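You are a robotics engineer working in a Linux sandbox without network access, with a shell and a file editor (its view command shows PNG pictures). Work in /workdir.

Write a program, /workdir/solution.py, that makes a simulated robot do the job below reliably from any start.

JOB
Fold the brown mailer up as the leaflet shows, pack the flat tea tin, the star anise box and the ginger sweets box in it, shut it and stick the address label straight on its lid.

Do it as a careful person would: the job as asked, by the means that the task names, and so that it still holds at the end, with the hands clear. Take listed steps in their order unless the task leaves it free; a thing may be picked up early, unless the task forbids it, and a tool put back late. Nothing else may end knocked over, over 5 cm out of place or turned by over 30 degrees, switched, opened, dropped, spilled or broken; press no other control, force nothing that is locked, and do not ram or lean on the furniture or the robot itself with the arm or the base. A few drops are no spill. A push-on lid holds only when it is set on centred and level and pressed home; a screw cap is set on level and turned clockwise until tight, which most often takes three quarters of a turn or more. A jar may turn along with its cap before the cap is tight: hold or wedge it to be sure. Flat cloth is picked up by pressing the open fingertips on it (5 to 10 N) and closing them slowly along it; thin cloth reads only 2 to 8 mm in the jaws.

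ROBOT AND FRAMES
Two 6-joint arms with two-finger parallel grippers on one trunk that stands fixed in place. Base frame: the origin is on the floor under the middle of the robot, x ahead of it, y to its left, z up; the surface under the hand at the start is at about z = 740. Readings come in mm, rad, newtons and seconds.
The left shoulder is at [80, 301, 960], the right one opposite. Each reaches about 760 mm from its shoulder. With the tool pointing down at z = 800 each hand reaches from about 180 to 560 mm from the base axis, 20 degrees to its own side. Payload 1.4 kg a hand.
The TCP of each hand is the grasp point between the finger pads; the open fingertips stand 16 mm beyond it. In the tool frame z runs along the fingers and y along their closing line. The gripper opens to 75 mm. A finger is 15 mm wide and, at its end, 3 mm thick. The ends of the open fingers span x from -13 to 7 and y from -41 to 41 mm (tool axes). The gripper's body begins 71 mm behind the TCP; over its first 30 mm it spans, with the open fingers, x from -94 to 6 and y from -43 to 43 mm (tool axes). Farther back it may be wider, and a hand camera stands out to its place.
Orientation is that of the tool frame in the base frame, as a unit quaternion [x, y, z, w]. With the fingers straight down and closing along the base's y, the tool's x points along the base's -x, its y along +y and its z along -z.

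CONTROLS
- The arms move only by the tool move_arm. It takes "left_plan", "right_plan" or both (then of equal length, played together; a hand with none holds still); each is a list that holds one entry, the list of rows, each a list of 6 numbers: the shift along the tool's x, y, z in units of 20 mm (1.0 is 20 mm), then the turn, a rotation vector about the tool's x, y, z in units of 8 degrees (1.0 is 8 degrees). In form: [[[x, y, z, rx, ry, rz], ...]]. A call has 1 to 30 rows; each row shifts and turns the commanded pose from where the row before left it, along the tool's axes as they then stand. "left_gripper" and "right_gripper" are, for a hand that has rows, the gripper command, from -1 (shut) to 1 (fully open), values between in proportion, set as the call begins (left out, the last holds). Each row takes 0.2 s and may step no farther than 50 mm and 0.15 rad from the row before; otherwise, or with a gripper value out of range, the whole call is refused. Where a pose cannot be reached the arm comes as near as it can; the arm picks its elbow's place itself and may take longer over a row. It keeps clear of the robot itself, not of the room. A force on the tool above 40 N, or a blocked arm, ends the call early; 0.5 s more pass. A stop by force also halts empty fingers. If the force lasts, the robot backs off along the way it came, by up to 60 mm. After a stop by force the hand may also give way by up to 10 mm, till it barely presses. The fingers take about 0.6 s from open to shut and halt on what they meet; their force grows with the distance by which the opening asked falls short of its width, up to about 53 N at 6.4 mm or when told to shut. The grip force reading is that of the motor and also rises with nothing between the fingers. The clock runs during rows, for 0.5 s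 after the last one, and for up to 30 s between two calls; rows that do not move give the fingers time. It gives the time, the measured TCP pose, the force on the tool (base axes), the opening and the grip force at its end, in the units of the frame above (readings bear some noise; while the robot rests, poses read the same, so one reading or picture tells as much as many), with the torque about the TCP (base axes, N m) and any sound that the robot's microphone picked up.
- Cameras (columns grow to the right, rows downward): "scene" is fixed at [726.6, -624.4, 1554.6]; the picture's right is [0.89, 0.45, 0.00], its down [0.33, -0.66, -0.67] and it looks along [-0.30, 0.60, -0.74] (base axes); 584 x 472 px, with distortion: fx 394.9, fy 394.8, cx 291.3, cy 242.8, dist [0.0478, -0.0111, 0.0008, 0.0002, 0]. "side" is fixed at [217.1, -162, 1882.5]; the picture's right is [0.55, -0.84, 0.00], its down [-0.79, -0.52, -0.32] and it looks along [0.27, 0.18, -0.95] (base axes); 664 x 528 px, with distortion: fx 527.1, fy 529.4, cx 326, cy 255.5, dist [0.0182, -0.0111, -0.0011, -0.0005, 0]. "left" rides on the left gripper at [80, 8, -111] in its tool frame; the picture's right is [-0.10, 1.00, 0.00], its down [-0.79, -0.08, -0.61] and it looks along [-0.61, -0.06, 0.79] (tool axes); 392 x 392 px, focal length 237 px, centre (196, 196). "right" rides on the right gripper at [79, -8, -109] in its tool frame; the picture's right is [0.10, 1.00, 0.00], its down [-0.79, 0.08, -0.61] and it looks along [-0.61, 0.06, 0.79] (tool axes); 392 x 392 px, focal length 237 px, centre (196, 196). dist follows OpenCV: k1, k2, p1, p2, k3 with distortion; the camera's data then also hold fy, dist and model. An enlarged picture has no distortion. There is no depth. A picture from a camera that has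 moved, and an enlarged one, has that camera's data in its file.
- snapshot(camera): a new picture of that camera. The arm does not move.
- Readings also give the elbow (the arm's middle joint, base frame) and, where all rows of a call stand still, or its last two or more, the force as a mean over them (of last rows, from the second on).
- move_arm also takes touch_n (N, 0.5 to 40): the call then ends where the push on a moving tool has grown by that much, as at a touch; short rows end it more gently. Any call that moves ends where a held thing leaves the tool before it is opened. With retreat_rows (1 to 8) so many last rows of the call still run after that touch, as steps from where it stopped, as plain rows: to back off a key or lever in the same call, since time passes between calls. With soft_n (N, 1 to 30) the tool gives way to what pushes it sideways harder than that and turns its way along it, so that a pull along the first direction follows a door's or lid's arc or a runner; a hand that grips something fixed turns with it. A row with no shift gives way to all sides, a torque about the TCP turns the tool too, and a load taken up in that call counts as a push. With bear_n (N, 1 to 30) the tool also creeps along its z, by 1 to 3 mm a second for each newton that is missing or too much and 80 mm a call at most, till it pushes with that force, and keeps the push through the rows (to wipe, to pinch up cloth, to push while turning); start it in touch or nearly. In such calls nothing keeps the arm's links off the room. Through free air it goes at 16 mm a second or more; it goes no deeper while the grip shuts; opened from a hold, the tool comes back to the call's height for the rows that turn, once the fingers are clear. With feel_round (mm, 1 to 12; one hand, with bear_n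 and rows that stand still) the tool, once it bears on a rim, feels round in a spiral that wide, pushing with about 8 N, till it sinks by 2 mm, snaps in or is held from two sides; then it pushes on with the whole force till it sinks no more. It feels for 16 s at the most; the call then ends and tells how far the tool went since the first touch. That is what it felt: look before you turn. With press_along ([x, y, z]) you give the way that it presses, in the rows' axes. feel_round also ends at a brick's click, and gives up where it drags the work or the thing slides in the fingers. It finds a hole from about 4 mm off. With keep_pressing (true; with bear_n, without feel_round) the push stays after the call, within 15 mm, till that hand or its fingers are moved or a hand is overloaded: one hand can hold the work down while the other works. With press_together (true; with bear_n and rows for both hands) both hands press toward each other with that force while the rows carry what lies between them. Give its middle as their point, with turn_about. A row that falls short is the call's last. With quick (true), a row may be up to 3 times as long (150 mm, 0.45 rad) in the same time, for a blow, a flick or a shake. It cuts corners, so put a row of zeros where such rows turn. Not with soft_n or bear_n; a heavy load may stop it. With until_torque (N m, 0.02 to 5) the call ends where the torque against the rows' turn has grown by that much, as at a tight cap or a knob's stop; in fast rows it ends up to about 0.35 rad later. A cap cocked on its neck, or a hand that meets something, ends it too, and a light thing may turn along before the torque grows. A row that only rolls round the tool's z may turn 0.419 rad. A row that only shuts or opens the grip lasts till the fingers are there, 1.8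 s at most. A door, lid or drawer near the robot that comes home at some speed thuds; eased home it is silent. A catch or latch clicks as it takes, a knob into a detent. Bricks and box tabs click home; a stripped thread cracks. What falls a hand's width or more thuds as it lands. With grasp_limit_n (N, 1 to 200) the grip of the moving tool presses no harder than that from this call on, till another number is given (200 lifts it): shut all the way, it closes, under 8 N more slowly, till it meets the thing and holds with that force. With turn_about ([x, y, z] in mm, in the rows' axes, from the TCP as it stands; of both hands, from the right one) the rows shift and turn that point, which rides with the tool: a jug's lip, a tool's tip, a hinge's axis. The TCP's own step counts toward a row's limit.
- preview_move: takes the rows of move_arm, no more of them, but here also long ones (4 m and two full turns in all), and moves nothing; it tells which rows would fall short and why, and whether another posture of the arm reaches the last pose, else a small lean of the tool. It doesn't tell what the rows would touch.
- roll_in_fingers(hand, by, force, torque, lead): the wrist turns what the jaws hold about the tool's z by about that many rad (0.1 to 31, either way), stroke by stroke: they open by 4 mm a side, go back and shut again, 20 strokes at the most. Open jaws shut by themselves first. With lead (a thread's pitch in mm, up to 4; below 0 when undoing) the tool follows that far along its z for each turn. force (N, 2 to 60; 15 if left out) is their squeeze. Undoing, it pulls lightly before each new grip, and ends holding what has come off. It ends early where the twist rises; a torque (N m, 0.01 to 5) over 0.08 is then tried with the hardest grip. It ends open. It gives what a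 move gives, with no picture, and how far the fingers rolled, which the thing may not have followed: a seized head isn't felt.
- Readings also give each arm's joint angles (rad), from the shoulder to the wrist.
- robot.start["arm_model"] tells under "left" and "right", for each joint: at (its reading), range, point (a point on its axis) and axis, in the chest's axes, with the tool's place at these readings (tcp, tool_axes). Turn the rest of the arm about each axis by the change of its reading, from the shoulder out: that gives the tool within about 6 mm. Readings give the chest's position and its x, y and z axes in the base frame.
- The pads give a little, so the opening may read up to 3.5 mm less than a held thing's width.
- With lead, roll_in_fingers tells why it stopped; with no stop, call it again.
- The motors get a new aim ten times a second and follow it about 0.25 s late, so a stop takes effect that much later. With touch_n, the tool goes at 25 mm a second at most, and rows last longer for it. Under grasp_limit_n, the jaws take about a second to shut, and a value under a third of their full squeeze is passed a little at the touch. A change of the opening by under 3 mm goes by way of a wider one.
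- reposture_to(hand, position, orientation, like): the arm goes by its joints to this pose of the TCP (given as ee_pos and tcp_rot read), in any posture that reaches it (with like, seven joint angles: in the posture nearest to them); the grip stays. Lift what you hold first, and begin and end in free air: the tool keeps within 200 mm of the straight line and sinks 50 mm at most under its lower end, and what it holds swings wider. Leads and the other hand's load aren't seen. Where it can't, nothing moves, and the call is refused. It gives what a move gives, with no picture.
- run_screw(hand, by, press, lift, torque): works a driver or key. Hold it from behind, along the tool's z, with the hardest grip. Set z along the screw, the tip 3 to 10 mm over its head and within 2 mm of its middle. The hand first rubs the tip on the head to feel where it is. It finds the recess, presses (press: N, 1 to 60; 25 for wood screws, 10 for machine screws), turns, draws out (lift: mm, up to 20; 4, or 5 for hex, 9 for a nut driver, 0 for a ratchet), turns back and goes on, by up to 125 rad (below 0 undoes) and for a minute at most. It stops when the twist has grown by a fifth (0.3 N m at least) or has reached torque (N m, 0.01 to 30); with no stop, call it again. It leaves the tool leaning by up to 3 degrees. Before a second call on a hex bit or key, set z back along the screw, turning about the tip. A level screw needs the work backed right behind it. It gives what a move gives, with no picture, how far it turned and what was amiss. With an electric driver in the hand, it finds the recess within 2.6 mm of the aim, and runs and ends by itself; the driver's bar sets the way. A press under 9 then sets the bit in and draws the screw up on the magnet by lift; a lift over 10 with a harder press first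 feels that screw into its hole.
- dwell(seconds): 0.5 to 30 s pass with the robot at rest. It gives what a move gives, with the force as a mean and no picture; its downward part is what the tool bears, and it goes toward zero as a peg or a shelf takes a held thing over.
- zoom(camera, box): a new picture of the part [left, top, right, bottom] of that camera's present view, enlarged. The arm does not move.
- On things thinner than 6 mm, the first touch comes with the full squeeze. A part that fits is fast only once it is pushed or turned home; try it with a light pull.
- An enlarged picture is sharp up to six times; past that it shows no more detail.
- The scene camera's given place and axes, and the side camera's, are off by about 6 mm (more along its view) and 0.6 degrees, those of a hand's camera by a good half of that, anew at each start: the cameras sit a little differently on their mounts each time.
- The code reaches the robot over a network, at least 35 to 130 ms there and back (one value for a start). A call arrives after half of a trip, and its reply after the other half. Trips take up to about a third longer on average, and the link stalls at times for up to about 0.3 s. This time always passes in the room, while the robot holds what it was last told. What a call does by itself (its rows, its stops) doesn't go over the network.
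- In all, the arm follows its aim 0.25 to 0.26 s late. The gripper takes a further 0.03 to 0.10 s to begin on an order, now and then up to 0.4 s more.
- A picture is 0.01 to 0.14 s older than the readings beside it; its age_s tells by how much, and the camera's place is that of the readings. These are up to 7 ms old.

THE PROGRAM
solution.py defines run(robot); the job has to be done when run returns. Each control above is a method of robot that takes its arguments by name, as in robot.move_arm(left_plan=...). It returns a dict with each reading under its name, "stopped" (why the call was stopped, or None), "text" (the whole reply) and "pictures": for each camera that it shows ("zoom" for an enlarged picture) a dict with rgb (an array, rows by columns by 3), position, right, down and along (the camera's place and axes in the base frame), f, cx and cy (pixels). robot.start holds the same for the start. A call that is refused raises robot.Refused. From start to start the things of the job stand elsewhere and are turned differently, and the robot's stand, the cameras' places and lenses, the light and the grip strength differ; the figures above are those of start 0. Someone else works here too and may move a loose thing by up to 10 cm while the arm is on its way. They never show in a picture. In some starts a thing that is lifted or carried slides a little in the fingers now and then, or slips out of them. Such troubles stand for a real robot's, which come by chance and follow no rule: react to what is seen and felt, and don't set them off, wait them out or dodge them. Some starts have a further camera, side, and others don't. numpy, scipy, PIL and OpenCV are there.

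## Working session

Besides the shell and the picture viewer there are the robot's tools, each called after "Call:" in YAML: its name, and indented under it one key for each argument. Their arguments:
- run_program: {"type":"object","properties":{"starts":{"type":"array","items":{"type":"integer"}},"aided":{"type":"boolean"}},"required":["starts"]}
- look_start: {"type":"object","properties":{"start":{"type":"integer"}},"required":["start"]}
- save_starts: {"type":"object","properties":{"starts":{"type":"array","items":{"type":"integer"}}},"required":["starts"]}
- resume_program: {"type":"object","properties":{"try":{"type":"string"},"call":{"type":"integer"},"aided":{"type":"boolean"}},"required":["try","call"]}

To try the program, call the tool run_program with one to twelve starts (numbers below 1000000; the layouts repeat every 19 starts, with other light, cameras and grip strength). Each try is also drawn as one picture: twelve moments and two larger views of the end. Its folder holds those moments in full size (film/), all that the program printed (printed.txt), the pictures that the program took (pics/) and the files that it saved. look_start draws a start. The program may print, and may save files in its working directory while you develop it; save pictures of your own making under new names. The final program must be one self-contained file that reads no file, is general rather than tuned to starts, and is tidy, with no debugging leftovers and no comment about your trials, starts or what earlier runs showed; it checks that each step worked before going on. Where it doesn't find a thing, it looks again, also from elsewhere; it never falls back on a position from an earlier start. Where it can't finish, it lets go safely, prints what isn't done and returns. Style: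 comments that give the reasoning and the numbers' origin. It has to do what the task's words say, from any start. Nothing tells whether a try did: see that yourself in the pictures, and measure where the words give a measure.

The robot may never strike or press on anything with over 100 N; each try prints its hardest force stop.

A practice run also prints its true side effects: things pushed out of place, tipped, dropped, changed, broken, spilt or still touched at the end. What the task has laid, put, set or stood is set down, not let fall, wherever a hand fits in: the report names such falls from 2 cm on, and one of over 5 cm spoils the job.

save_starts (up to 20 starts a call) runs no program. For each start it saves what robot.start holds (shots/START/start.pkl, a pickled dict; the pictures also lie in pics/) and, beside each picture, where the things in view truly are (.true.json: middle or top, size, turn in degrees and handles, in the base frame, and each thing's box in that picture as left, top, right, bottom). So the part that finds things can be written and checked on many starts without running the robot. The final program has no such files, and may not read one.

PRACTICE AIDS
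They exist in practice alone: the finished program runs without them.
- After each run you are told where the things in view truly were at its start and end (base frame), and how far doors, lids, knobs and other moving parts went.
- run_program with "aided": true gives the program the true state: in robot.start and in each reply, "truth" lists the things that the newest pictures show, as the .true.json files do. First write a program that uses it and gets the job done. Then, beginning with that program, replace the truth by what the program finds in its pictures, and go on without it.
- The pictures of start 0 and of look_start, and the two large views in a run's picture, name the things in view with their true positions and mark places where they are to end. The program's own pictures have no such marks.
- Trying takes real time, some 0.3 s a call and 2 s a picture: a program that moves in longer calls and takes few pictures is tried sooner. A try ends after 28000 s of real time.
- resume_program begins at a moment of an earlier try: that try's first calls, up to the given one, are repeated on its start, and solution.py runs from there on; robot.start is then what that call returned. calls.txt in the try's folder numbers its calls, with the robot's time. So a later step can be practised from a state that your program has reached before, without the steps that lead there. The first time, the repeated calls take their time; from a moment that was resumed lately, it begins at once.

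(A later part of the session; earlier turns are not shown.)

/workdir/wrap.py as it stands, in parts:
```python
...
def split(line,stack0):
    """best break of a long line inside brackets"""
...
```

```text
truly, at the end (base frame, mm): brown mailer middle [390.0, 103.0, 741.0], turned -70.0 degrees; flat tea tin middle [397.0, 74.0, 751.0], turned -70.0 degrees; brown mailer inside top [394.0, 105.0, 743.0], turned -70.0 degrees; star anise box middle [376.0, 134.0, 751.0], turned 110.0 degrees; ginger sweets box middle [387.0, 108.0, 768.0], turned 110.0 degrees; address label middle [394.0, 83.0, 812.0], turned -69.0 degrees; brown mailer left wall top middle [359.0, 188.0, 811.0], turned to 82.9 degrees (shut 90.0, open 0.0); brown mailer left lid wing middle [362.0, 180.0, 785.0], turned to 90.8 degrees (shut 90.0, open 0.0); brown mailer left front ear middle [328.0, 177.0, 775.0], turned to 89.5 degrees (shut 90.0, open 0.0); brown mailer left outer wall middle [358.0, 191.0, 776.0], turned to 89.6 degrees (shut 90.0, open 0.0); brown mailer left inner wall middle [360.0, 185.0, 777.0], turned to 96.5 degrees (shut 90.0, open 0.0); brown mailer right wall top middle [421.0, 19.0, 811.0], turned to 80.9 degrees (shut 90.0, open 0.0); brown mailer left back ear middle [389.0, 199.0, 774.0], turned to 89.5 degrees (shut 90.0, open 0.0); brown mailer right front ear middle [390.0, 7.0, 775.0], turned to 89.5 degrees (shut 90.0, open 0.0); brown mailer lid middle [390.0, 103.0, 811.0], turned to 88.8 degrees (shut 90.0, open 0.0); brown mailer right lid wing middle [418.0, 27.0, 785.0], turned to 92.5 degrees (shut 90.0, open 0.0)
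truly, parts that move: brown mailer right front ear turns from 90 (shut) to 0 (open) degrees: -0 at the start, -11.2 to 148.2 on the way, 89.5 at the end; brown mailer right wall top turns from 90 (shut) to 0 (open) degrees: 0 at the start, 0 to 98 on the way, 80.9 at the end; brown mailer right outer wall turns from 90 (shut) to 0 (open) degrees: -0 at the start, -0.1 to 90.4 on the way, 89.7 at the end; brown mailer right inner wall turns from 90 (shut) to 0 (open) degrees: 0 at the start, 0 to 108.8 on the way, 98.4 at the end; brown mailer front wall turns from 90 (shut) to 0 (open) degrees: -0 at the start, -0 to 141.7 on the way, 89.1 at the end; brown mailer right back ear turns from 90 (shut) to 0 (open) degrees: 0 at the start, -27.8 to 146.8 on the way, 89.5 at the end; brown mailer back wall turns from 90 (shut) to 0 (open) degrees: -0 at the start, -0.5 to 148.2 on the way, 91.1 at the end; brown mailer left front ear turns from 90 (shut) to 0 (open) degrees: -0 at the start, -11.2 to 150.3 on the way, 89.5 at the end

start 174: the program ran to its end; ended at 1431 s after 646 calls; force stops 0; side effects: none; picture: runs/070_start174/film.png
truly, at the start (base frame, mm): brown mailer middle [358.0, -37.0, 741.0], turned -121.0 degrees; flat tea tin middle [668.0, 366.0, 748.0], turned -148.0 degrees; brown mailer inside top [361.0, -39.0, 743.0], turned -121.0 degrees; star anise box middle [334.0, 222.0, 748.0], turned -156.0 degrees; ginger sweets box middle [485.0, 286.0, 748.0], turned -82.0 degrees; address label middle [328.0, -390.0, 815.0], turned -99.0 degrees; brown mailer right outer wall middle [293.0, -147.0, 741.0], turned to -0.0 degrees (shut 90.0, open 0.0); brown mailer right wall top middle [274.0, -180.0, 741.0],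 turned to 0.0 degrees (shut 90.0, open 0.0); brown mailer right front ear middle [219.0, -90.0, 741.0], turned to -0.0 degrees (shut 90.0, open 0.0); brown mailer right back ear middle [378.0, -184.0, 741.0], turned to 0.0 degrees (shut 90.0, open 0.0); brown mailer front wall middle [278.0, 10.0, 741.0], turned to 0.0 degrees (shut 90.0, open 0.0); brown mailer back wall middle [439.0, -85.0, 741.0], turned to -0.0 degrees (shut 90.0, open 0.0); brown mailer right inner wall middle [255.0, -212.0, 741.0], turned to 0.0 degrees (shut 90.0, open 0.0); brown mailer right lid wing middle [463.0, -224.0, 741.0], turned to 0.0 degrees (shut 90.0, open 0.0); brown mailer left outer wall middle [423.0, 73.0, 741.0], turned to -0.0 degrees (shut 90.0, open 0.0); brown mailer lid middle [518.0, -132.0, 741.0], turned to -0.0 degrees (shut 90.0, open 0.0)
truly, at the end (base frame, mm): brown mailer middle [392.0, 105.0, 741.0], turned -70.0 degrees; flat tea tin middle [400.0, 76.0, 751.0], turned -69.0 degrees; star anise box middle [379.0, 135.0, 751.0], turned -71.0 degrees; ginger sweets box middle [389.0, 109.0, 768.0], turned -69.0 degrees; address label middle [402.0, 84.0, 810.0], turned -69.0 degrees; brown mailer left wall top middle [362.0, 190.0, 811.0], turned to 79.3 degrees (shut 90.0, open 0.0); brown mailer left outer wall middle [361.0, 193.0, 776.0], turned to 89.7 degrees (shut 90.0, open 0.0); brown mailer left lid wing middle [366.0, 181.0, 783.0], turned to 93.8 degrees (shut 90.0, open 0.0); brown mailer left inner wall middle [363.0, 186.0, 778.0], turned to 100.0 degrees (shut 90.0, open 0.0); brown mailer right wall top middle [423.0, 20.0, 811.0], turned to 81.2 degrees (shut 90.0, open 0.0); brown mailer right front ear middle [392.0, 9.0, 775.0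], turned to 89.5 degrees (shut 90.0, open 0.0); brown mailer lid middle [393.0, 105.0, 808.0], turned to 91.2 degrees (shut 90.0, open 0.0); brown mailer right lid wing middle [421.0, 29.0, 782.0], turned to 93.2 degrees (shut 90.0, open 0.0); brown mailer front wall middle [336.0, 85.0, 776.0], turned to 89.0 degrees (shut 90.0, open 0.0); brown mailer tuck flap middle [339.0, 86.0, 775.0], turned to 88.4 degrees (shut 90.0, open 0.0); brown mailer right inner wall middle [422.0, 24.0, 778.0], turned to 98.1 degrees (shut 90.0, open 0.0)
truly, parts that move: brown mailer right outer wall turns from 90 (shut) to 0 (open) degrees: -0 at the start, -0.1 to 90.4 on the way, 89.7 at the end; brown mailer right wall top turns from 90 (shut) to 0 (open) degrees: 0 at the start, 0 to 93.5 on the way, 81.2 at the end; brown mailer right front ear turns from 90 (shut) to 0 (open) degrees: -0 at the start, -14.8 to 146.4 on the way, 89.5 at the end; brown mailer right back ear turns from 90 (shut) to 0 (open) degrees: 0 at the start, -24.7 to 145.4 on the way, 89.5 at the end; brown mailer front wall turns from 90 (shut) to 0 (open) degrees: 0 at the start, 0 to 143.5 on the way, 89 at the end; brown mailer back wall turns from 90 (shut) to 0 (open) degrees: -0 at the start, -0.4 to 146.8 on the way, 91.1 at the end; brown mailer right inner wall turns from 90 (shut) to 0 (open) degrees: 0 at the start, 0 to 103.7 on the way, 98.1 at the end; brown mailer right lid wing turns from 90 (shut) to 0 (open) degrees: 0 at the start, 0 to 157.7 on the way, 93.2 at the end

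start 175: the program ran to its end; ended at 1359 s after 593 calls; force stops 0; side effects: none; picture: runs/070_start175/film.png
truly, at the start (base frame, mm): brown mailer middle [428.0, 95.0, 741.0], turned -82.0 degrees; flat tea tin middle [436.0, 382.0, 748.0], turned 7.0 degrees; brown mailer inside top [432.0, 95.0, 743.0], turned -82.0 degrees; star anise box middle [437.0, 534.0, 748.0], turned -7.0 degrees; ginger sweets box middle [537.0, 342.0, 748.0], turned -10.0 degrees; address label middle [394.0, -283.0, 815.0], turned -84.0 degrees; brown mailer right front ear middle [353.0, -33.0, 741.0], turned to -0.0 degrees (shut 90.0, open 0.0); brown mailer front wall middle [336.0, 82.0, 741.0], turned to 0.0 degrees (shut 90.0, open 0.0); brown mailer right outer wall middle [446.0, -32.0, 741.0], turned to -0.0 degrees (shut 90.0, open 0.0); brown mailer right wall top middle [451.0, -70.0, 741.0], turned to 0.0 degrees (shut 90.0, open 0.0); brown mailer right inner wall middle [456.0, -107.0, 741.0], turned to 0.0 degrees (shut 90.0, open 0.0); brown mailer left front ear middle [322.0, 198.0, 741.0], turned to -0.0 degrees (shut 90.0, open 0.0); brown mailer right back ear middle [535.0, -8.0, 741.0], turned to 0.0 degrees (shut 90.0, open 0.0); brown mailer left outer wall middle [411.0, 222.0, 741.0], turned to -0.0 degrees (shut 90.0, open 0.0); label feeder middle [432.0, -278.0, 777.0], turned -84.0 degrees; brown mailer back wall middle [521.0, 107.0, 741.0], turned to -0.0 degrees (shut 90.0, open 0.0)
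truly, at the end (base frame, mm): brown mailer middle [392.0, 98.0, 741.0], turned -69.0 degrees; flat tea tin middle [400.0, 69.0, 751.0], turned 111.0 degrees; brown mailer inside top [395.0, 99.0, 743.0], turned -69.0 degrees; star anise box middle [380.0, 127.0, 751.0], turned -69.0 degrees; ginger sweets box middle [388.0, 99.0, 768.0], turned -69.0 degrees; address label middle [403.0, 79.0, 811.0], turned -68.0 degrees; brown mailer left wall top middle [359.0, 182.0, 811.0], turned to 82.8 degrees (shut 90.0, open 0.0); brown mailer left lid wing middle [363.0, 174.0, 784.0], turned to 91.6 degrees (shut 90.0, open 0.0); brown mailer left outer wall middle [358.0, 185.0, 776.0], turned to 89.6 degrees (shut 90.0, open 0.0); brown mailer left front ear middle [328.0, 170.0, 775.0], turned to 89.5 degrees (shut 90.0, open 0.0); brown mailer right wall top middle [424.0, 13.0, 811.0], turned to 81.2 degrees (shut 90.0, open 0.0); brown mailer left inner wall middle [361.0, 178.0, 777.0], turned to 96.6 degrees (shut 90.0, open 0.0); brown mailer left back ear middle [389.0, 193.0, 774.0], turned to 89.5 degrees (shut 90.0, open 0.0); brown mailer right front ear middle [393.0, 2.0, 775.0], turned to 89.5 degrees (shut 90.0, open 0.0); brown mailer right lid wing middle [421.0, 22.0, 784.0], turned to 91.4 degrees (shut 90.0, open 0.0); brown mailer lid middle [392.0, 98.0, 810.0], turned to 89.8 degrees (shut 90.0, open 0.0)
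truly, parts that move: brown mailer right front ear turns from 90 (shut) to 0 (open) degrees: -0 at the start, -11.4 to 151.6 on the way, 89.5 at the end; brown mailer front wall turns from 90 (shut) to 0 (open) degrees: 0 at the start, 0 to 141.8 on the way, 89.1 at the end; brown mailer right outer wall turns from 90 (shut) to 0 (open) degrees: -0 at the start, -0.1 to 90.4 on the way, 89.7 at the end; brown mailer right wall top turns from 90 (shut) to 0 (open) degrees: 0 at the start, 0 to 98.2 on the way, 81.2 at the end; brown mailer right inner wall turns from 90 (shut) to 0 (open) degrees: 0 at the start, 0 to 100.1 on the way, 98.2 at the end; brown mailer left front ear turns from 90 (shut) to 0 (open) degrees: -0 at the start, -11.4 to 149.8 on the way, 89.5 at the end; brown mailer right back ear turns from 90 (shut) to 0 (open) degrees: 0 at the start, -27 to 137.3 on the way, 89.5 at the end; brown mailer left outer wall turns from 90 (shut) to 0 (open) degrees: -0 at the start, -0 to 90.4 on the way, 89.6 at the end

start 176: the program ran to its end; ended at 1319 s after 588 calls; force stops 0; side effects: none; picture: runs/070_start176/film.png
truly, at the start (base frame, mm): brown mailer middle [351.0, 77.0, 741.0], turned -101.0 degrees; flat tea tin middle [356.0, 367.0, 748.0], turned 117.0 degrees; brown mailer inside top [355.0, 76.0, 743.0], turned -101.0 degrees; star anise box middle [499.0, 462.0, 748.0], turned 99.0 degrees; ginger sweets box middle [572.0, 297.0, 748.0], turned -51.0 degrees; address label middle [388.0, -320.0, 815.0], turned -79.0 degrees; brown mailer right front ear middle [238.0, -20.0, 741.0], turned to -0.0 degrees (shut 90.0, open 0.0); brown mailer right outer wall middle [327.0, -49.0, 741.0], turned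 to -0.0 degrees (shut 90.0, open 0.0); brown mailer right wall top middle [319.0, -86.0, 741.0], turned to 0.0 degrees (shut 90.0, open 0.0); brown mailer front wall middle [259.0, 94.0, 741.0], turned to 0.0 degrees (shut 90.0, open 0.0); brown mailer right inner wall middle [312.0, -123.0, 741.0], turned to 0.0 degrees (shut 90.0, open 0.0); brown mailer right back ear middle [419.0, -55.0, 741.0], turned to 0.0 degrees (shut 90.0, open 0.0); brown mailer left front ear middle [283.0, 208.0, 741.0], turned to -0.0 degrees (shut 90.0, open 0.0); brown mailer back wall middle [443.0, 59.0, 741.0], turned to -0.0 degrees (shut 90.0, open 0.0); brown mailer left wall top middle [382.0, 240.0, 741.0], turned to 0.0 degrees (shut 90.0, open 0.0); brown mailer left inner wall middle [390.0, 276.0, 741.0], turned to 0.0 degrees (shut 90.0, open 0.0)
truly, at the end (base frame, mm): brown mailer middle [399.0, 103.0, 741.0], turned -71.0 degrees; flat tea tin middle [406.0, 78.0, 751.0], turned 109.0 degrees; brown mailer inside top [402.0, 105.0, 743.0], turned -71.0 degrees; star anise box middle [384.0, 137.0, 751.0], turned 109.0 degrees; ginger sweets box middle [396.0, 108.0, 768.0], turned -71.0 degrees; address label middle [407.0, 82.0, 810.0], turned -70.0 degrees; brown mailer left wall top middle [369.0, 189.0, 811.0], turned to 81.8 degrees (shut 90.0, open 0.0); brown mailer left front ear middle [338.0, 178.0, 775.0], turned to 89.5 degrees (shut 90.0, open 0.0); brown mailer left lid wing middle [373.0, 181.0, 782.0], turned to 90.0 degrees (shut 90.0, open 0.0); brown mailer left outer wall middle [368.0, 192.0, 776.0], turned to 89.7 degrees (shut 90.0, open 0.0); brown mailer left inner wall middle [370.0, 185.0, 777.0], turned to 97.5 degrees (shut 90.0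, open 0.0); brown mailer right wall top middle [428.0, 18.0, 811.0], turned to 81.0 degrees (shut 90.0, open 0.0); brown mailer left back ear middle [399.0, 199.0, 774.0], turned to 89.5 degrees (shut 90.0, open 0.0); brown mailer right front ear middle [397.0, 7.0, 775.0], turned to 89.5 degrees (shut 90.0, open 0.0); brown mailer lid middle [399.0, 104.0, 808.0], turned to 91.2 degrees (shut 90.0, open 0.0); brown mailer right lid wing middle [427.0, 27.0, 782.0], turned to 91.8 degrees (shut 90.0, open 0.0)
truly, parts that move: brown mailer right front ear turns from 90 (shut) to 0 (open) degrees: -0 at the start, -10 to 149.9 on the way, 89.5 at the end; brown mailer right outer wall turns from 90 (shut) to 0 (open) degrees: -0 at the start, -0.1 to 90.4 on the way, 89.7 at the end; brown mailer right wall top turns from 90 (shut) to 0 (open) degrees: 0 at the start, 0 to 96 on the way, 81 at the end; brown mailer front wall turns from 90 (shut) to 0 (open) degrees: 0 at the start, 0 to 141.2 on the way, 89.1 at the end; brown mailer right inner wall turns from 90 (shut) to 0 (open) degrees: 0 at the start, 0 to 110.1 on the way, 98.3 at the end; brown mailer right back ear turns from 90 (shut) to 0 (open) degrees: 0 at the start, -24.2 to 141.6 on the way, 89.5 at the end; brown mailer left front ear turns from 90 (shut) to 0 (open) degrees: -0 at the start, -10 to 150.4 on the way, 89.5 at the end; brown mailer back wall turns from 90 (shut) to 0 (open) degrees: -0 at the start, -0.4 to 146.6 on the way, 91.1 at the end

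start 177: the program ran to its end; ended at 1457 s after 645 calls; force stops 0; side effects: none; picture: runs/070_start177/film.png
truly, at the start (base frame, mm): brown mailer middle [403.0, -96.0, 741.0], turned -89.0 degrees; flat tea tin middle [365.0, 266.0, 748.0], turned -105.0 degrees; brown mailer inside top [407.0, -96.0, 743.0], turned -89.0 degrees; star anise box middle [488.0, 184.0, 748.0], turned -97.0 degrees; ginger sweets box middle [514.0, 320.0, 748.0], turned -96.0 degrees; address label middle [457.0, -408.0, 815.0], turned -60.0 degrees; brown mailer front wall middle [309.0, -97.0, 741.0], turned to 0.0 degrees (shut 90.0, open 0.0); brown mailer left front ear middle [310.0, 19.0, 741.0], turned to -0.0 degrees (shut 90.0, open 0.0); brown mailer right front ear middle [312.0, -213.0, 741.0], turned to -0.0 degrees (shut 90.0, open 0.0); brown mailer left outer wall middle [402.0, 32.0, 741.0], turned to -0.0 degrees (shut 90.0, open 0.0); brown mailer right outer wall middle [404.0, -224.0, 741.0], turned to -0.0 degrees (shut 90.0, open 0.0); brown mailer back wall middle [496.0, -96.0, 741.0], turned to -0.0 degrees (shut 90.0, open 0.0); brown mailer left wall top middle [401.0, 70.0, 741.0], turned to 0.0 degrees (shut 90.0, open 0.0); brown mailer right wall top middle [404.0, -262.0, 741.0], turned to 0.0 degrees (shut 90.0, open 0.0); brown mailer left back ear middle [494.0, 21.0, 741.0], turned to 0.0 degrees (shut 90.0, open 0.0); brown mailer left inner wall middle [401.0, 107.0, 741.0], turned to 0.0 degrees (shut 90.0, open 0.0)
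truly, at the end (base frame, mm): brown mailer middle [399.0, 105.0, 741.0], turned -70.0 degrees; flat tea tin middle [405.0, 78.0, 751.0], turned -71.0 degrees; brown mailer inside top [403.0, 106.0, 743.0], turned -70.0 degrees; star anise box middle [386.0, 138.0, 751.0], turned -71.0 degrees; ginger sweets box middle [397.0, 106.0, 768.0], turned -70.0 degrees; address label middle [411.0, 83.0, 811.0], turned -70.0 degrees; brown mailer left wall top middle [369.0, 190.0, 811.0], turned to 82.0 degrees (shut 90.0, open 0.0); brown mailer left front ear middle [338.0, 179.0, 775.0], turned to 89.5 degrees (shut 90.0, open 0.0); brown mailer left lid wing middle [373.0, 182.0, 784.0], turned to 90.4 degrees (shut 90.0, open 0.0); brown mailer left outer wall middle [368.0, 193.0, 776.0], turned to 89.7 degrees (shut 90.0, open 0.0); brown mailer left inner wall middle [371.0, 186.0, 777.0], turned to 97.4 degrees (shut 90.0, open 0.0); brown mailer right wall top middle [430.0, 20.0, 811.0], turned to 80.4 degrees (shut 90.0, open 0.0); brown mailer left back ear middle [399.0, 200.0, 774.0], turned to 89.5 degrees (shut 90.0, open 0.0); brown mailer right front ear middle [398.0, 9.0, 775.0], turned to 89.5 degrees (shut 90.0, open 0.0); brown mailer lid middle [400.0, 105.0, 810.0], turned to 89.9 degrees (shut 90.0, open 0.0); brown mailer tuck flap middle [346.0, 86.0, 777.0], turned to 89.8 degrees (shut 90.0, open 0.0)
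truly, parts that move: brown mailer front wall turns from 90 (shut) to 0 (open) degrees: 0 at the start, 0 to 144.5 on the way, 88.8 at the end; brown mailer left front ear turns from 90 (shut) to 0 (open) degrees: -0 at the start, -18 to 150.4 on the way, 89.5 at the end; brown mailer right front ear turns from 90 (shut) to 0 (open) degrees: -0 at the start, -18 to 147.9 on the way, 89.5 at the end; brown mailer left outer wall turns from 90 (shut) to 0 (open) degrees: -0 at the start, -0 to 90.4 on the way, 89.7 at the end; brown mailer right outer wall turns from 90 (shut) to 0 (open) degrees: -0 at the start, -0.2 to 90.4 on the way, 89.7 at the end; brown mailer back wall turns from 90 (shut) to 0 (open) degrees: -0 at the start, -0.5 to 147.7 on the way, 91.1 at the end; brown mailer left wall top turns from 90 (shut) to 0 (open) degrees: 0 at the start, -0.2 to 98.8 on the way, 82 at the end; brown mailer right wall top turns from 90 (shut) to 0 (open) degrees: 0 at the start, 0 to 98.8 on the way, 80.4 at the end

start 178: the program ran to its end; ended at 1463 s after 626 calls; force stops 0; side effects: none; picture: runs/070_start178/film.png
truly, at the start (base frame, mm): brown mailer middle [458.0, 29.0, 741.0], turned -120.0 degrees; flat tea tin middle [430.0, 321.0, 748.0], turned -175.0 degrees; brown mailer inside top [461.0, 27.0, 743.0], turned -120.0 degrees; star anise box middle [531.0, 455.0, 748.0], turned 111.0 degrees; ginger sweets box middle [657.0, 446.0, 748.0], turned -27.0 degrees; address label middle [507.0, -356.0, 815.0], turned -69.0 degrees; brown mailer right front ear middle [320.0, -25.0, 741.0], turned to -0.0 degrees (shut 90.0, open 0.0); brown mailer right wall top middle [375.0, -114.0, 741.0], turned to 0.0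 degrees (shut 90.0, open 0.0); brown mailer right inner wall middle [356.0, -146.0, 741.0], turned to 0.0 degrees (shut 90.0, open 0.0); brown mailer right outer wall middle [394.0, -81.0, 741.0], turned to -0.0 degrees (shut 90.0, open 0.0); brown mailer front wall middle [377.0, 76.0, 741.0], turned to 0.0 degrees (shut 90.0, open 0.0); brown mailer right back ear middle [479.0, -118.0, 741.0], turned to 0.0 degrees (shut 90.0, open 0.0); brown mailer back wall middle [539.0, -18.0, 741.0], turned to -0.0 degrees (shut 90.0, open 0.0); brown mailer left front ear middle [437.0, 176.0, 741.0], turned to -0.0 degrees (shut 90.0, open 0.0); brown mailer right lid wing middle [564.0, -157.0, 741.0], turned to 0.0 degrees (shut 90.0, open 0.0); brown mailer left outer wall middle [522.0, 140.0, 741.0], turned to -0.0 degrees (shut 90.0, open 0.0)
truly, at the end (base frame, mm): brown mailer middle [402.0, 100.0, 741.0], turned -73.0 degrees; flat tea tin middle [413.0, 73.0, 751.0], turned 106.0 degrees; brown mailer inside top [406.0, 101.0, 743.0], turned -73.0 degrees; star anise box middle [390.0, 131.0, 751.0], turned 106.0 degrees; ginger sweets box middle [397.0, 104.0, 768.0], turned -74.0 degrees; address label middle [406.0, 80.0, 811.0], turned -72.0 degrees; brown mailer left wall top middle [376.0, 186.0, 811.0], turned to 81.6 degrees (shut 90.0, open 0.0); brown mailer left front ear middle [344.0, 176.0, 776.0], turned to 89.5 degrees (shut 90.0, open 0.0); brown mailer right wall top middle [428.0, 13.0, 811.0], turned to 81.0 degrees (shut 90.0, open 0.0); brown mailer left lid wing middle [379.0, 178.0, 784.0], turned to 91.1 degrees (shut 90.0, open 0.0); brown mailer left outer wall middle [375.0, 189.0, 776.0], turned to 89.7 degrees (shut 90.0, open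 0.0); brown mailer left inner wall middle [377.0, 182.0, 778.0], turned to 97.8 degrees (shut 90.0, open 0.0); brown mailer right front ear middle [396.0, 4.0, 776.0], turned to 89.5 degrees (shut 90.0, open 0.0); brown mailer left back ear middle [407.0, 195.0, 774.0], turned to 89.5 degrees (shut 90.0, open 0.0); brown mailer right lid wing middle [426.0, 22.0, 784.0], turned to 92.1 degrees (shut 90.0, open 0.0); brown mailer front wall middle [345.0, 82.0, 776.0], turned to 87.8 degrees (shut 90.0, open 0.0)
truly, parts that move: brown mailer right front ear turns from 90 (shut) to 0 (open) degrees: -0 at the start, -10 to 152.5 on the way, 89.5 at the end; brown mailer right wall top turns from 90 (shut) to 0 (open) degrees: 0 at the start, 0 to 92.7 on the way, 81 at the end; brown mailer right inner wall turns from 90 (shut) to 0 (open) degrees: 0 at the start, 0 to 104 on the way, 98.3 at the end; brown mailer right outer wall turns from 90 (shut) to 0 (open) degrees: -0 at the start, -0.4 to 90.4 on the way, 89.7 at the end; brown mailer front wall turns from 90 (shut) to 0 (open) degrees: 0 at the start, 0 to 141.2 on the way, 87.8 at the end; brown mailer right back ear turns from 90 (shut) to 0 (open) degrees: 0 at the start, -27.8 to 138.9 on the way, 89.5 at the end; brown mailer back wall turns from 90 (shut) to 0 (open) degrees: -0 at the start, -0.4 to 148.1 on the way, 91.1 at the end; brown mailer left front ear turns from 90 (shut) to 0 (open) degrees: -0 at the start, -10 to 149.4 on the way, 89.5 at the end

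start 179: the program ran to its end; ended at 1400 s after 623 calls; force stops 0; side effects: none; picture: runs/070_start179/film.png
truly, at the start (base frame, mm): brown mailer middle [456.0, -78.0, 741.0], turned -116.0 degrees; flat tea tin middle [448.0, 245.0, 748.0], turned -2.0 degrees; brown mailer inside top [459.0, -80.0, 743.0], turned -116.0 degrees; star anise box middle [548.0, 341.0, 748.0], turned 79.0 degrees; ginger sweets box middle [558.0, 229.0, 748.0], turned 142.0 degrees; address label middle [445.0, -363.0, 815.0], turned -108.0 degrees; label feeder middle [481.0, -375.0, 777.0], turned -108.0 degrees; brown mailer right inner wall middle [368.0, -262.0, 741.0], turned to 0.0 degrees (shut 90.0, open 0.0); brown mailer right wall top middle [384.0, -228.0, 741.0], turned to 0.0 degrees (shut 90.0, open 0.0); brown mailer right outer wall middle [401.0, -194.0, 741.0], turned to -0.0 degrees (shut 90.0, open 0.0); brown mailer right front ear middle [322.0, -144.0, 741.0], turned to -0.0 degrees (shut 90.0, open 0.0); brown mailer right back ear middle [489.0, -223.0, 741.0], turned to 0.0 degrees (shut 90.0, open 0.0); brown mailer right lid wing middle [577.0, -256.0, 741.0], turned to 0.0 degrees (shut 90.0, open 0.0)
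truly, at the end (base frame, mm): brown mailer middle [401.0, 104.0, 741.0], turned -70.0 degrees; flat tea tin middle [410.0, 73.0, 751.0], turned 110.0 degrees; ginger sweets box middle [397.0, 106.0, 768.0], turned 109.0 degrees; address label middle [411.0, 84.0, 810.0], turned -68.0 degrees; brown mailer left wall top middle [369.0, 189.0, 811.0], turned to 81.3 degrees (shut 90.0, open 0.0); brown mailer left front ear middle [338.0, 177.0, 775.0], turned to 89.5 degrees (shut 90.0, open 0.0); brown mailer left lid wing middle [373.0, 181.0, 782.0], turned to 90.8 degrees (shut 90.0, open 0.0); brown mailer left outer wall middle [368.0, 192.0, 776.0], turned to 89.7 degrees (shut 90.0, open 0.0); brown mailer left inner wall middle [371.0, 185.0, 778.0], turned to 98.1 degrees (shut 90.0, open 0.0); brown mailer right wall top middle [432.0, 20.0, 811.0], turned to 82.5 degrees (shut 90.0, open 0.0); brown mailer right front ear middle [401.0, 8.0, 775.0], turned to 89.5 degrees (shut 90.0, open 0.0); brown mailer lid middle [401.0, 104.0, 808.0], turned to 91.2 degrees (shut 90.0, open 0.0); brown mailer front wall middle [345.0, 83.0, 776.0], turned to 88.6 degrees (shut 90.0, open 0.0); brown mailer right lid wing middle [430.0, 29.0, 782.0], turned to 91.8 degrees (shut 90.0, open 0.0); brown mailer tuck flap middle [348.0, 85.0, 775.0], turned to 88.4 degrees (shut 90.0, open 0.0); brown mailer right inner wall middle [431.0, 23.0, 777.0], turned to 96.9 degrees (shut 90.0, open 0.0)
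truly, parts that move: brown mailer right inner wall turns from 90 (shut) to 0 (open) degrees: 0 at the start, 0 to 107 on the way, 96.9 at the end; brown mailer right wall top turns from 90 (shut) to 0 (open) degrees: 0 at the start, 0 to 98.3 on the way, 82.5 at the end; brown mailer right outer wall turns from 90 (shut) to 0 (open) degrees: -0 at the start, -0.4 to 90.4 on the way, 89.6 at the end; brown mailer right front ear turns from 90 (shut) to 0 (open) degrees: -0 at the start, -18 to 151.1 on the way, 89.5 at the end; brown mailer right back ear turns from 90 (shut) to 0 (open) degrees: 0 at the start, -27.8 to 138.2 on the way, 89.5 at the end; brown mailer right lid wing turns from 90 (shut) to 0 (open) degrees: 0 at the start, -0.8 to 155.5 on the way, 91.8 at the end; brown mailer back wall turns from 90 (shut) to 0 (open) degrees: -0 at the start, -0.4 to 148.2 on the way, 91.1 at the end; brown mailer front wall turns from 90 (shut) to 0 (open) degrees: 0 at the start, 0 to 144.5 on the way, 88.6 at the end
```

```bash
cd /workdir; wc -c runs/070_*/printed.txt | tail -13; ls runs/070_start170 runs/070_start170/film; ls runs/070_start170/pics | tail -5; ls runs/070_start170/pics | wc -l; sed -n '1,3p' runs/070_start170/calls.txt | cut -c1-200; ls *.py
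```

```text
0 runs/070_start168/printed.txt
0 runs/070_start169/printed.txt
0 runs/070_start170/printed.txt
0 runs/070_start171/printed.txt
0 runs/070_start172/printed.txt
0 runs/070_start173/printed.txt
0 runs/070_start174/printed.txt
0 runs/070_start175/printed.txt
0 runs/070_start176/printed.txt
0 runs/070_start177/printed.txt
0 runs/070_start178/printed.txt
0 runs/070_start179/printed.txt
0 total
runs/070_start170:
calls.txt
film
film.png
pics
printed.txt
solution.py

runs/070_start170/film:
00_0s.png
01_38s.png
02_82s.png
03_143s.png
04_228s.png
05_358s.png
06_555s.png
07_688s.png
08_859s.png
09_1066s.png
10_1317s.png
11_1588s.png
773_zoom.png
774_zoom.json
774_zoom.png
776_left.json
776_left.png
434
1 1.3 s move_arm
2 4.7 s move_arm
3 5.5 s reposture_to
ang.py
dry.py
dry2.py
ed.py
hist.py
jumps.py
lib.py
mont.py
ov.py
sheet.py
solution.py
st.py
tr.py
tt.py
wrap.py
```

```bash
cd /workdir; cat > verify.py <<'EOF'
import sys,glob,json,numpy as np
from PIL import Image,ImageDraw
runs=sorted(glob.glob(f'runs/{sys.argv[1]}_*')); W=260
sheet=Image.new('RGB',(W*6,W*4))
for k,r in enumerate(runs):
    fs=sorted(glob.glob(r+'/pics/*_left.png'),key=lambda f:int(f.split('/')[-1].split('_')[0]))
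    # packed view: the last left picture taken looking down over the box, away from the perch, before the label pictures
    def pos(f): return np.array(json.load(open(f[:-4]+'.json'))['position'])
    over=[f for f in fs[:-2] if np.linalg.norm(pos(f)[:2]-(400,105))<150]
    n=int(fs[-1].split('/')[-1].split('_')[0]); over=[f for f in over if int(f.split('/')[-1].split('_')[0])<n-75]
    for j,f in enumerate((over[-1],fs[-1])):
        im=Image.open(f).convert('RGB').crop((46,0,346,300)).resize((W,W)); ImageDraw.Draw(im).text((3,3),r.split('start')[1],fill='red')
        sheet.paste(im,((k%3*2+j)*W,k//3*W))
sheet.save('/tmp/verify.png')
EOF
python3 verify.py 070
```

```text
(no output)
```

View /tmp/verify.png

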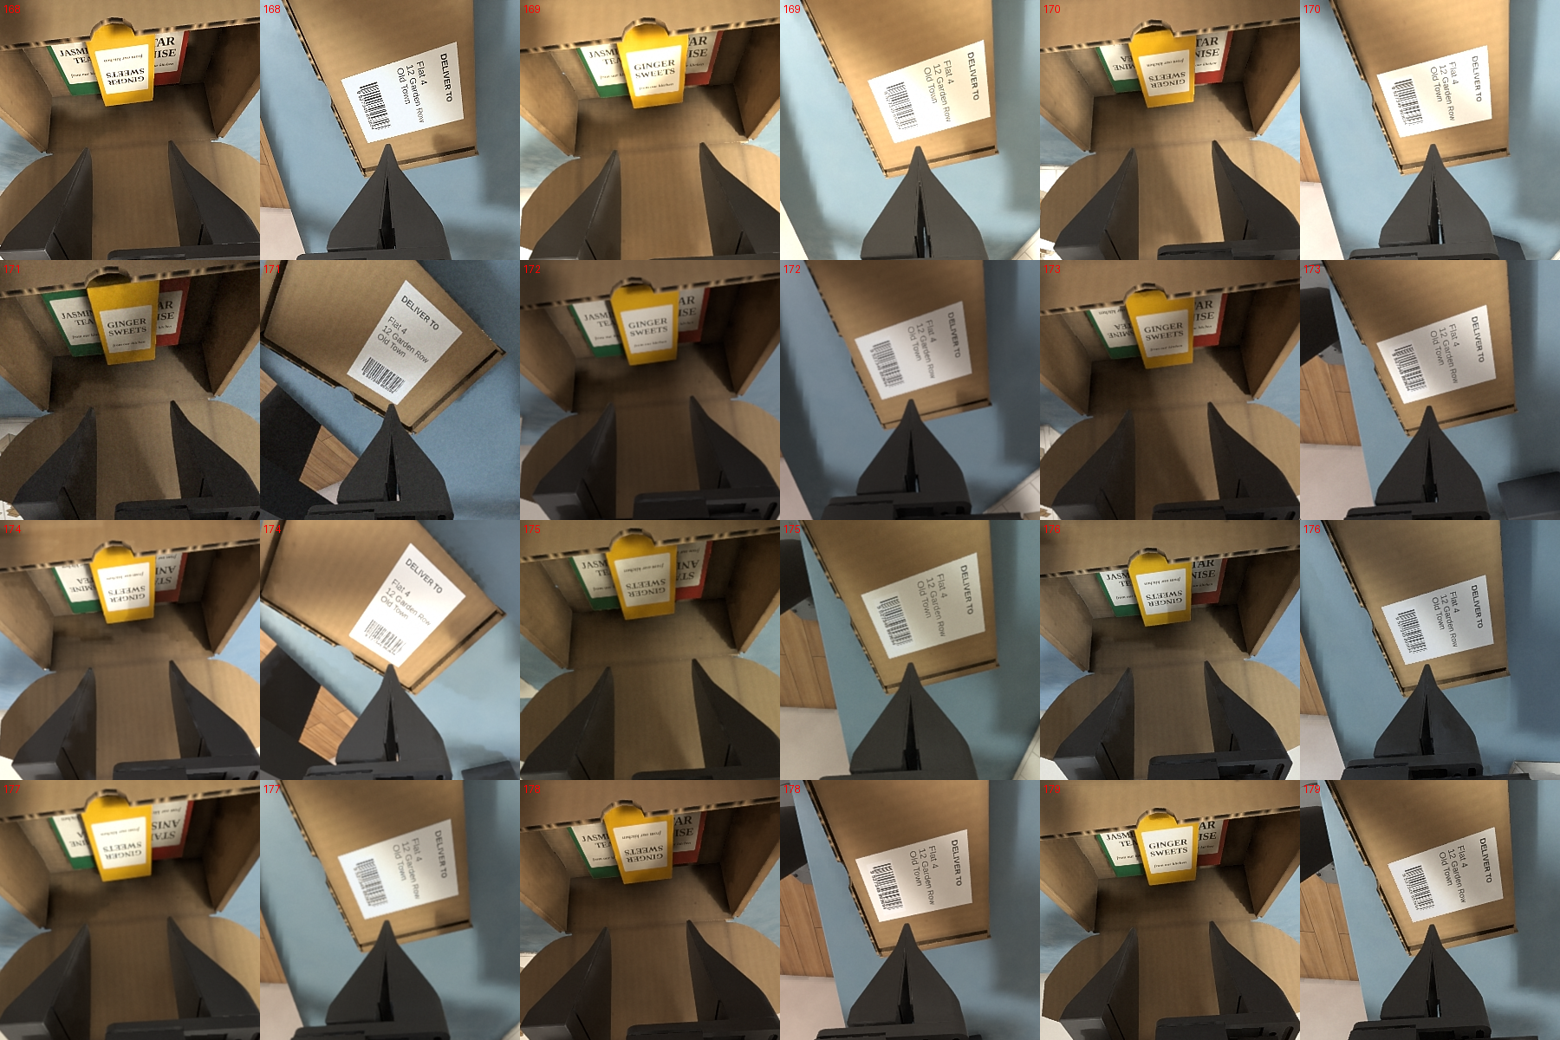

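Call:
run_program:
  starts: [180,181,182,183,184,185,186,38000,247018,570011,760007,950003]

```text
start 180: the program ran to its end; ended at 1594 s after 698 calls; force stops 0; side effects: none; picture: runs/071_start180/film.png
truly, at the start (base frame, mm): brown mailer middle [420.0, -100.0, 741.0], turned -52.0 degrees; flat tea tin middle [385.0, 172.0, 748.0], turned -117.0 degrees; brown mailer inside top [423.0, -98.0, 743.0], turned -52.0 degrees; star anise box middle [449.0, 340.0, 748.0], turned 46.0 degrees; ginger sweets box middle [513.0, 212.0, 748.0], turned 125.0 degrees; address label middle [355.0, -408.0, 815.0], turned -52.0 degrees; brown mailer front wall middle [346.0, -158.0, 741.0], turned to 0.0 degrees (shut 90.0, open 0.0); brown mailer left front ear middle [275.0, -66.0, 741.0], turned to -0.0 degrees (shut 90.0, open 0.0); brown mailer left outer wall middle [341.0, 0.0, 741.0], turned to -0.0 degrees (shut 90.0, open 0.0); brown mailer left wall top middle [317.0, 30.0, 741.0], turned to -0.0 degrees (shut 90.0, open 0.0); brown mailer right front ear middle [419.0, -249.0, 741.0], turned to -0.0 degrees (shut 90.0, open 0.0); brown mailer left inner wall middle [294.0, 59.0, 741.0], turned to 0.0 degrees (shut 90.0, open 0.0); brown mailer back wall middle [493.0, -42.0, 741.0], turned to -0.0 degrees (shut 90.0, open 0.0); brown mailer right outer wall middle [499.0, -201.0, 741.0], turned to -0.0 degrees (shut 90.0, open 0.0); brown mailer left back ear middle [420.0, 48.0, 741.0], turned to 0.0 degrees (shut 90.0, open 0.0); brown mailer right wall top middle [522.0, -231.0, 741.0], turned to 0.0 degrees (shut 90.0, open 0.0)
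truly, at the end (base frame, mm): brown mailer middle [430.0, 99.0, 741.0], turned -78.0 degrees; flat tea tin middle [437.0, 63.0, 751.0], turned -77.0 degrees; brown mailer inside top [434.0, 99.0, 743.0], turned -78.0 degrees; star anise box middle [423.0, 126.0, 751.0], turned 102.0 degrees; ginger sweets box middle [430.0, 99.0, 768.0], turned 101.0 degrees; address label middle [438.0, 74.0, 810.0], turned -78.0 degrees; brown mailer left wall top middle [412.0, 187.0, 811.0], turned to 81.9 degrees (shut 90.0, open 0.0); brown mailer right wall top middle [448.0, 10.0, 811.0], turned to 80.7 degrees (shut 90.0, open 0.0); brown mailer left front ear middle [379.0, 180.0, 775.0], turned to 89.5 degrees (shut 90.0, open 0.0); brown mailer left outer wall middle [411.0, 190.0, 776.0], turned to 89.7 degrees (shut 90.0, open 0.0); brown mailer left lid wing middle [415.0, 178.0, 782.0], turned to 92.2 degrees (shut 90.0, open 0.0); brown mailer left inner wall middle [413.0, 183.0, 777.0], turned to 97.4 degrees (shut 90.0, open 0.0); brown mailer right front ear middle [416.0, 4.0, 775.0], turned to 89.5 degrees (shut 90.0, open 0.0); brown mailer left back ear middle [443.0, 193.0, 774.0], turned to 89.5 degrees (shut 90.0, open 0.0); brown mailer right lid wing middle [447.0, 20.0, 782.0], turned to 92.7 degrees (shut 90.0, open 0.0); brown mailer right outer wall middle [449.0, 7.0, 776.0], turned to 89.7 degrees (shut 90.0, open 0.0)
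truly, parts that move: brown mailer front wall turns from 90 (shut) to 0 (open) degrees: 0 at the start, 0 to 142.1 on the way, 89.1 at the end; brown mailer left front ear turns from 90 (shut) to 0 (open) degrees: -0 at the start, -12 to 149 on the way, 89.5 at the end; brown mailer left outer wall turns from 90 (shut) to 0 (open) degrees: -0 at the start, -0 to 90.4 on the way, 89.7 at the end; brown mailer left wall top turns from 90 (shut) to 0 (open) degrees: -0 at the start, -0.2 to 99.1 on the way, 81.9 at the end; brown mailer right front ear turns from 90 (shut) to 0 (open) degrees: -0 at the start, -12 to 146.8 on the way, 89.5 at the end; brown mailer left inner wall turns from 90 (shut) to 0 (open) degrees: 0 at the start, 0 to 109.9 on the way, 97.4 at the end; brown mailer back wall turns from 90 (shut) to 0 (open) degrees: -0 at the start, -0.4 to 146.5 on the way, 91.1 at the end; brown mailer right outer wall turns from 90 (shut) to 0 (open) degrees: -0 at the start, -0.4 to 90.4 on the way, 89.7 at the end

start 181: the program ran to its end; ended at 1474 s after 646 calls; force stops 0; side effects: none; picture: runs/071_start181/film.png
truly, at the start (base frame, mm): brown mailer middle [408.0, 74.0, 741.0], turned -109.0 degrees; flat tea tin middle [385.0, 384.0, 748.0], turned -34.0 degrees; brown mailer inside top [412.0, 73.0, 743.0], turned -109.0 degrees; star anise box middle [574.0, 407.0, 748.0], turned 133.0 degrees; ginger sweets box middle [701.0, 406.0, 748.0], turned -62.0 degrees; address label middle [501.0, -246.0, 815.0], turned -93.0 degrees; brown mailer right front ear middle [283.0, -7.0, 741.0], turned to -0.0 degrees (shut 90.0, open 0.0); brown mailer left front ear middle [358.0, 214.0, 741.0], turned to -0.0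 degrees (shut 90.0, open 0.0); brown mailer right outer wall middle [367.0, -47.0, 741.0], turned to -0.0 degrees (shut 90.0, open 0.0); brown mailer right wall top middle [355.0, -83.0, 741.0], turned to 0.0 degrees (shut 90.0, open 0.0); brown mailer right inner wall middle [343.0, -118.0, 741.0], turned to 0.0 degrees (shut 90.0, open 0.0); brown mailer left inner wall middle [473.0, 266.0, 741.0], turned to 0.0 degrees (shut 90.0, open 0.0); brown mailer left wall top middle [461.0, 231.0, 741.0], turned to 0.0 degrees (shut 90.0, open 0.0); brown mailer front wall middle [319.0, 104.0, 741.0], turned to 0.0 degrees (shut 90.0, open 0.0); brown mailer left outer wall middle [449.0, 195.0, 741.0], turned to -0.0 degrees (shut 90.0, open 0.0); brown mailer right back ear middle [458.0, -66.0, 741.0], turned to 0.0 degrees (shut 90.0, open 0.0)
truly, at the end (base frame, mm): brown mailer middle [395.0, 104.0, 741.0], turned -70.0 degrees; flat tea tin middle [402.0, 76.0, 751.0], turned -70.0 degrees; brown mailer inside top [399.0, 106.0, 743.0], turned -70.0 degrees; star anise box middle [383.0, 134.0, 751.0], turned 109.0 degrees; ginger sweets box middle [392.0, 107.0, 768.0], turned -70.0 degrees; address label middle [404.0, 83.0, 814.0], turned -68.0 degrees; brown mailer left wall top middle [364.0, 189.0, 811.0], turned to 81.9 degrees (shut 90.0, open 0.0); brown mailer left lid wing middle [367.0, 180.0, 786.0], turned to 92.2 degrees (shut 90.0, open 0.0); brown mailer left front ear middle [333.0, 178.0, 775.0], turned to 89.5 degrees (shut 90.0, open 0.0); brown mailer left outer wall middle [363.0, 192.0, 776.0], turned to 89.7 degrees (shut 90.0, open 0.0); brown mailer left inner wall middle [366.0, 186.0, 777.0], turned to 97.5 degrees (shut 90.0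, open 0.0); brown mailer right wall top middle [426.0, 20.0, 811.0], turned to 81.1 degrees (shut 90.0, open 0.0); brown mailer left back ear middle [394.0, 200.0, 774.0], turned to 89.5 degrees (shut 90.0, open 0.0); brown mailer right front ear middle [394.0, 8.0, 775.0], turned to 89.5 degrees (shut 90.0, open 0.0); brown mailer lid middle [395.0, 104.0, 812.0], turned to 87.5 degrees (shut 90.0, open 0.0); brown mailer tuck flap middle [342.0, 85.0, 782.0], turned to 92.1 degrees (shut 90.0, open 0.0)
truly, parts that move: brown mailer right front ear turns from 90 (shut) to 0 (open) degrees: -0 at the start, -17.8 to 147.6 on the way, 89.5 at the end; brown mailer left front ear turns from 90 (shut) to 0 (open) degrees: -0 at the start, -17.8 to 149.6 on the way, 89.5 at the end; brown mailer right outer wall turns from 90 (shut) to 0 (open) degrees: -0 at the start, -0.6 to 90.4 on the way, 89.7 at the end; brown mailer right wall top turns from 90 (shut) to 0 (open) degrees: 0 at the start, 0 to 90.7 on the way, 81.1 at the end; brown mailer right inner wall turns from 90 (shut) to 0 (open) degrees: 0 at the start, 0 to 108.7 on the way, 98.2 at the end; brown mailer left inner wall turns from 90 (shut) to 0 (open) degrees: 0 at the start, -0.1 to 109.8 on the way, 97.5 at the end; brown mailer left wall top turns from 90 (shut) to 0 (open) degrees: 0 at the start, 0 to 99 on the way, 81.9 at the end; brown mailer front wall turns from 90 (shut) to 0 (open) degrees: 0 at the start, 0 to 144.4 on the way, 89.1 at the end

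start 182: the program ran to its end; ended at 1372 s after 610 calls; force stops 1, the hardest at 40 N; side effects: none; picture: runs/071_start182/film.png
truly, at the start (base frame, mm): brown mailer middle [459.0, 90.0, 742.0], turned -118.0 degrees; flat tea tin middle [569.0, 395.0, 748.0], turned 111.0 degrees; brown mailer inside top [462.0, 88.0, 743.0], turned -118.0 degrees; star anise box middle [414.0, 466.0, 748.0], turned 112.0 degrees; ginger sweets box middle [760.0, 323.0, 748.0], turned -29.0 degrees; address label middle [452.0, -264.0, 815.0], turned -110.0 degrees; brown mailer right front ear middle [322.0, 32.0, 741.0], turned to 0.0 degrees (shut 90.0, open 0.0); brown mailer right wall top middle [380.0, -56.0, 742.0], turned to -0.0 degrees (shut 90.0, open 0.0); brown mailer right inner wall middle [362.0, -88.0, 742.0], turned to 0.0 degrees (shut 90.0, open 0.0); brown mailer right outer wall middle [398.0, -22.0, 742.0], turned to 0.0 degrees (shut 90.0, open 0.0); brown mailer front wall middle [377.0, 135.0, 742.0], turned to 0.0 degrees (shut 90.0, open 0.0); brown mailer right back ear middle [484.0, -56.0, 742.0], turned to 0.0 degrees (shut 90.0, open 0.0); brown mailer left front ear middle [433.0, 236.0, 742.0], turned to 0.0 degrees (shut 90.0, open 0.0); brown mailer back wall middle [541.0, 46.0, 742.0], turned to 0.0 degrees (shut 90.0, open 0.0); brown mailer right lid wing middle [571.0, -93.0, 742.0], turned to 0.0 degrees (shut 90.0, open 0.0); brown mailer left outer wall middle [520.0, 203.0, 742.0], turned to -0.0 degrees (shut 90.0, open 0.0)
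truly, at the end (base frame, mm): brown mailer middle [399.0, 106.0, 741.0], turned -71.0 degrees; flat tea tin middle [405.0, 80.0, 751.0], turned 109.0 degrees; star anise box middle [384.0, 142.0, 751.0], turned 109.0 degrees; ginger sweets box middle [396.0, 108.0, 768.0], turned -73.0 degrees; address label middle [411.0, 84.0, 810.0], turned -70.0 degrees; brown mailer left wall top middle [369.0, 192.0, 811.0], turned to 82.7 degrees (shut 90.0, open 0.0); brown mailer left front ear middle [338.0, 181.0, 775.0], turned to 89.5 degrees (shut 90.0, open 0.0); brown mailer left lid wing middle [373.0, 185.0, 782.0], turned to 89.2 degrees (shut 90.0, open 0.0); brown mailer left outer wall middle [368.0, 195.0, 776.0], turned to 89.6 degrees (shut 90.0, open 0.0); brown mailer left inner wall middle [371.0, 188.0, 777.0], turned to 96.6 degrees (shut 90.0, open 0.0); brown mailer right wall top middle [428.0, 21.0, 811.0], turned to 82.1 degrees (shut 90.0, open 0.0); brown mailer left back ear middle [400.0, 202.0, 774.0], turned to 89.5 degrees (shut 90.0, open 0.0); brown mailer right front ear middle [396.0, 10.0, 775.0], turned to 89.5 degrees (shut 90.0, open 0.0); brown mailer lid middle [399.0, 106.0, 808.0], turned to 91.2 degrees (shut 90.0, open 0.0); brown mailer right lid wing middle [426.0, 30.0, 782.0], turned to 92.9 degrees (shut 90.0, open 0.0); brown mailer front wall middle [342.0, 87.0, 776.0], turned to 88.4 degrees (shut 90.0, open 0.0)
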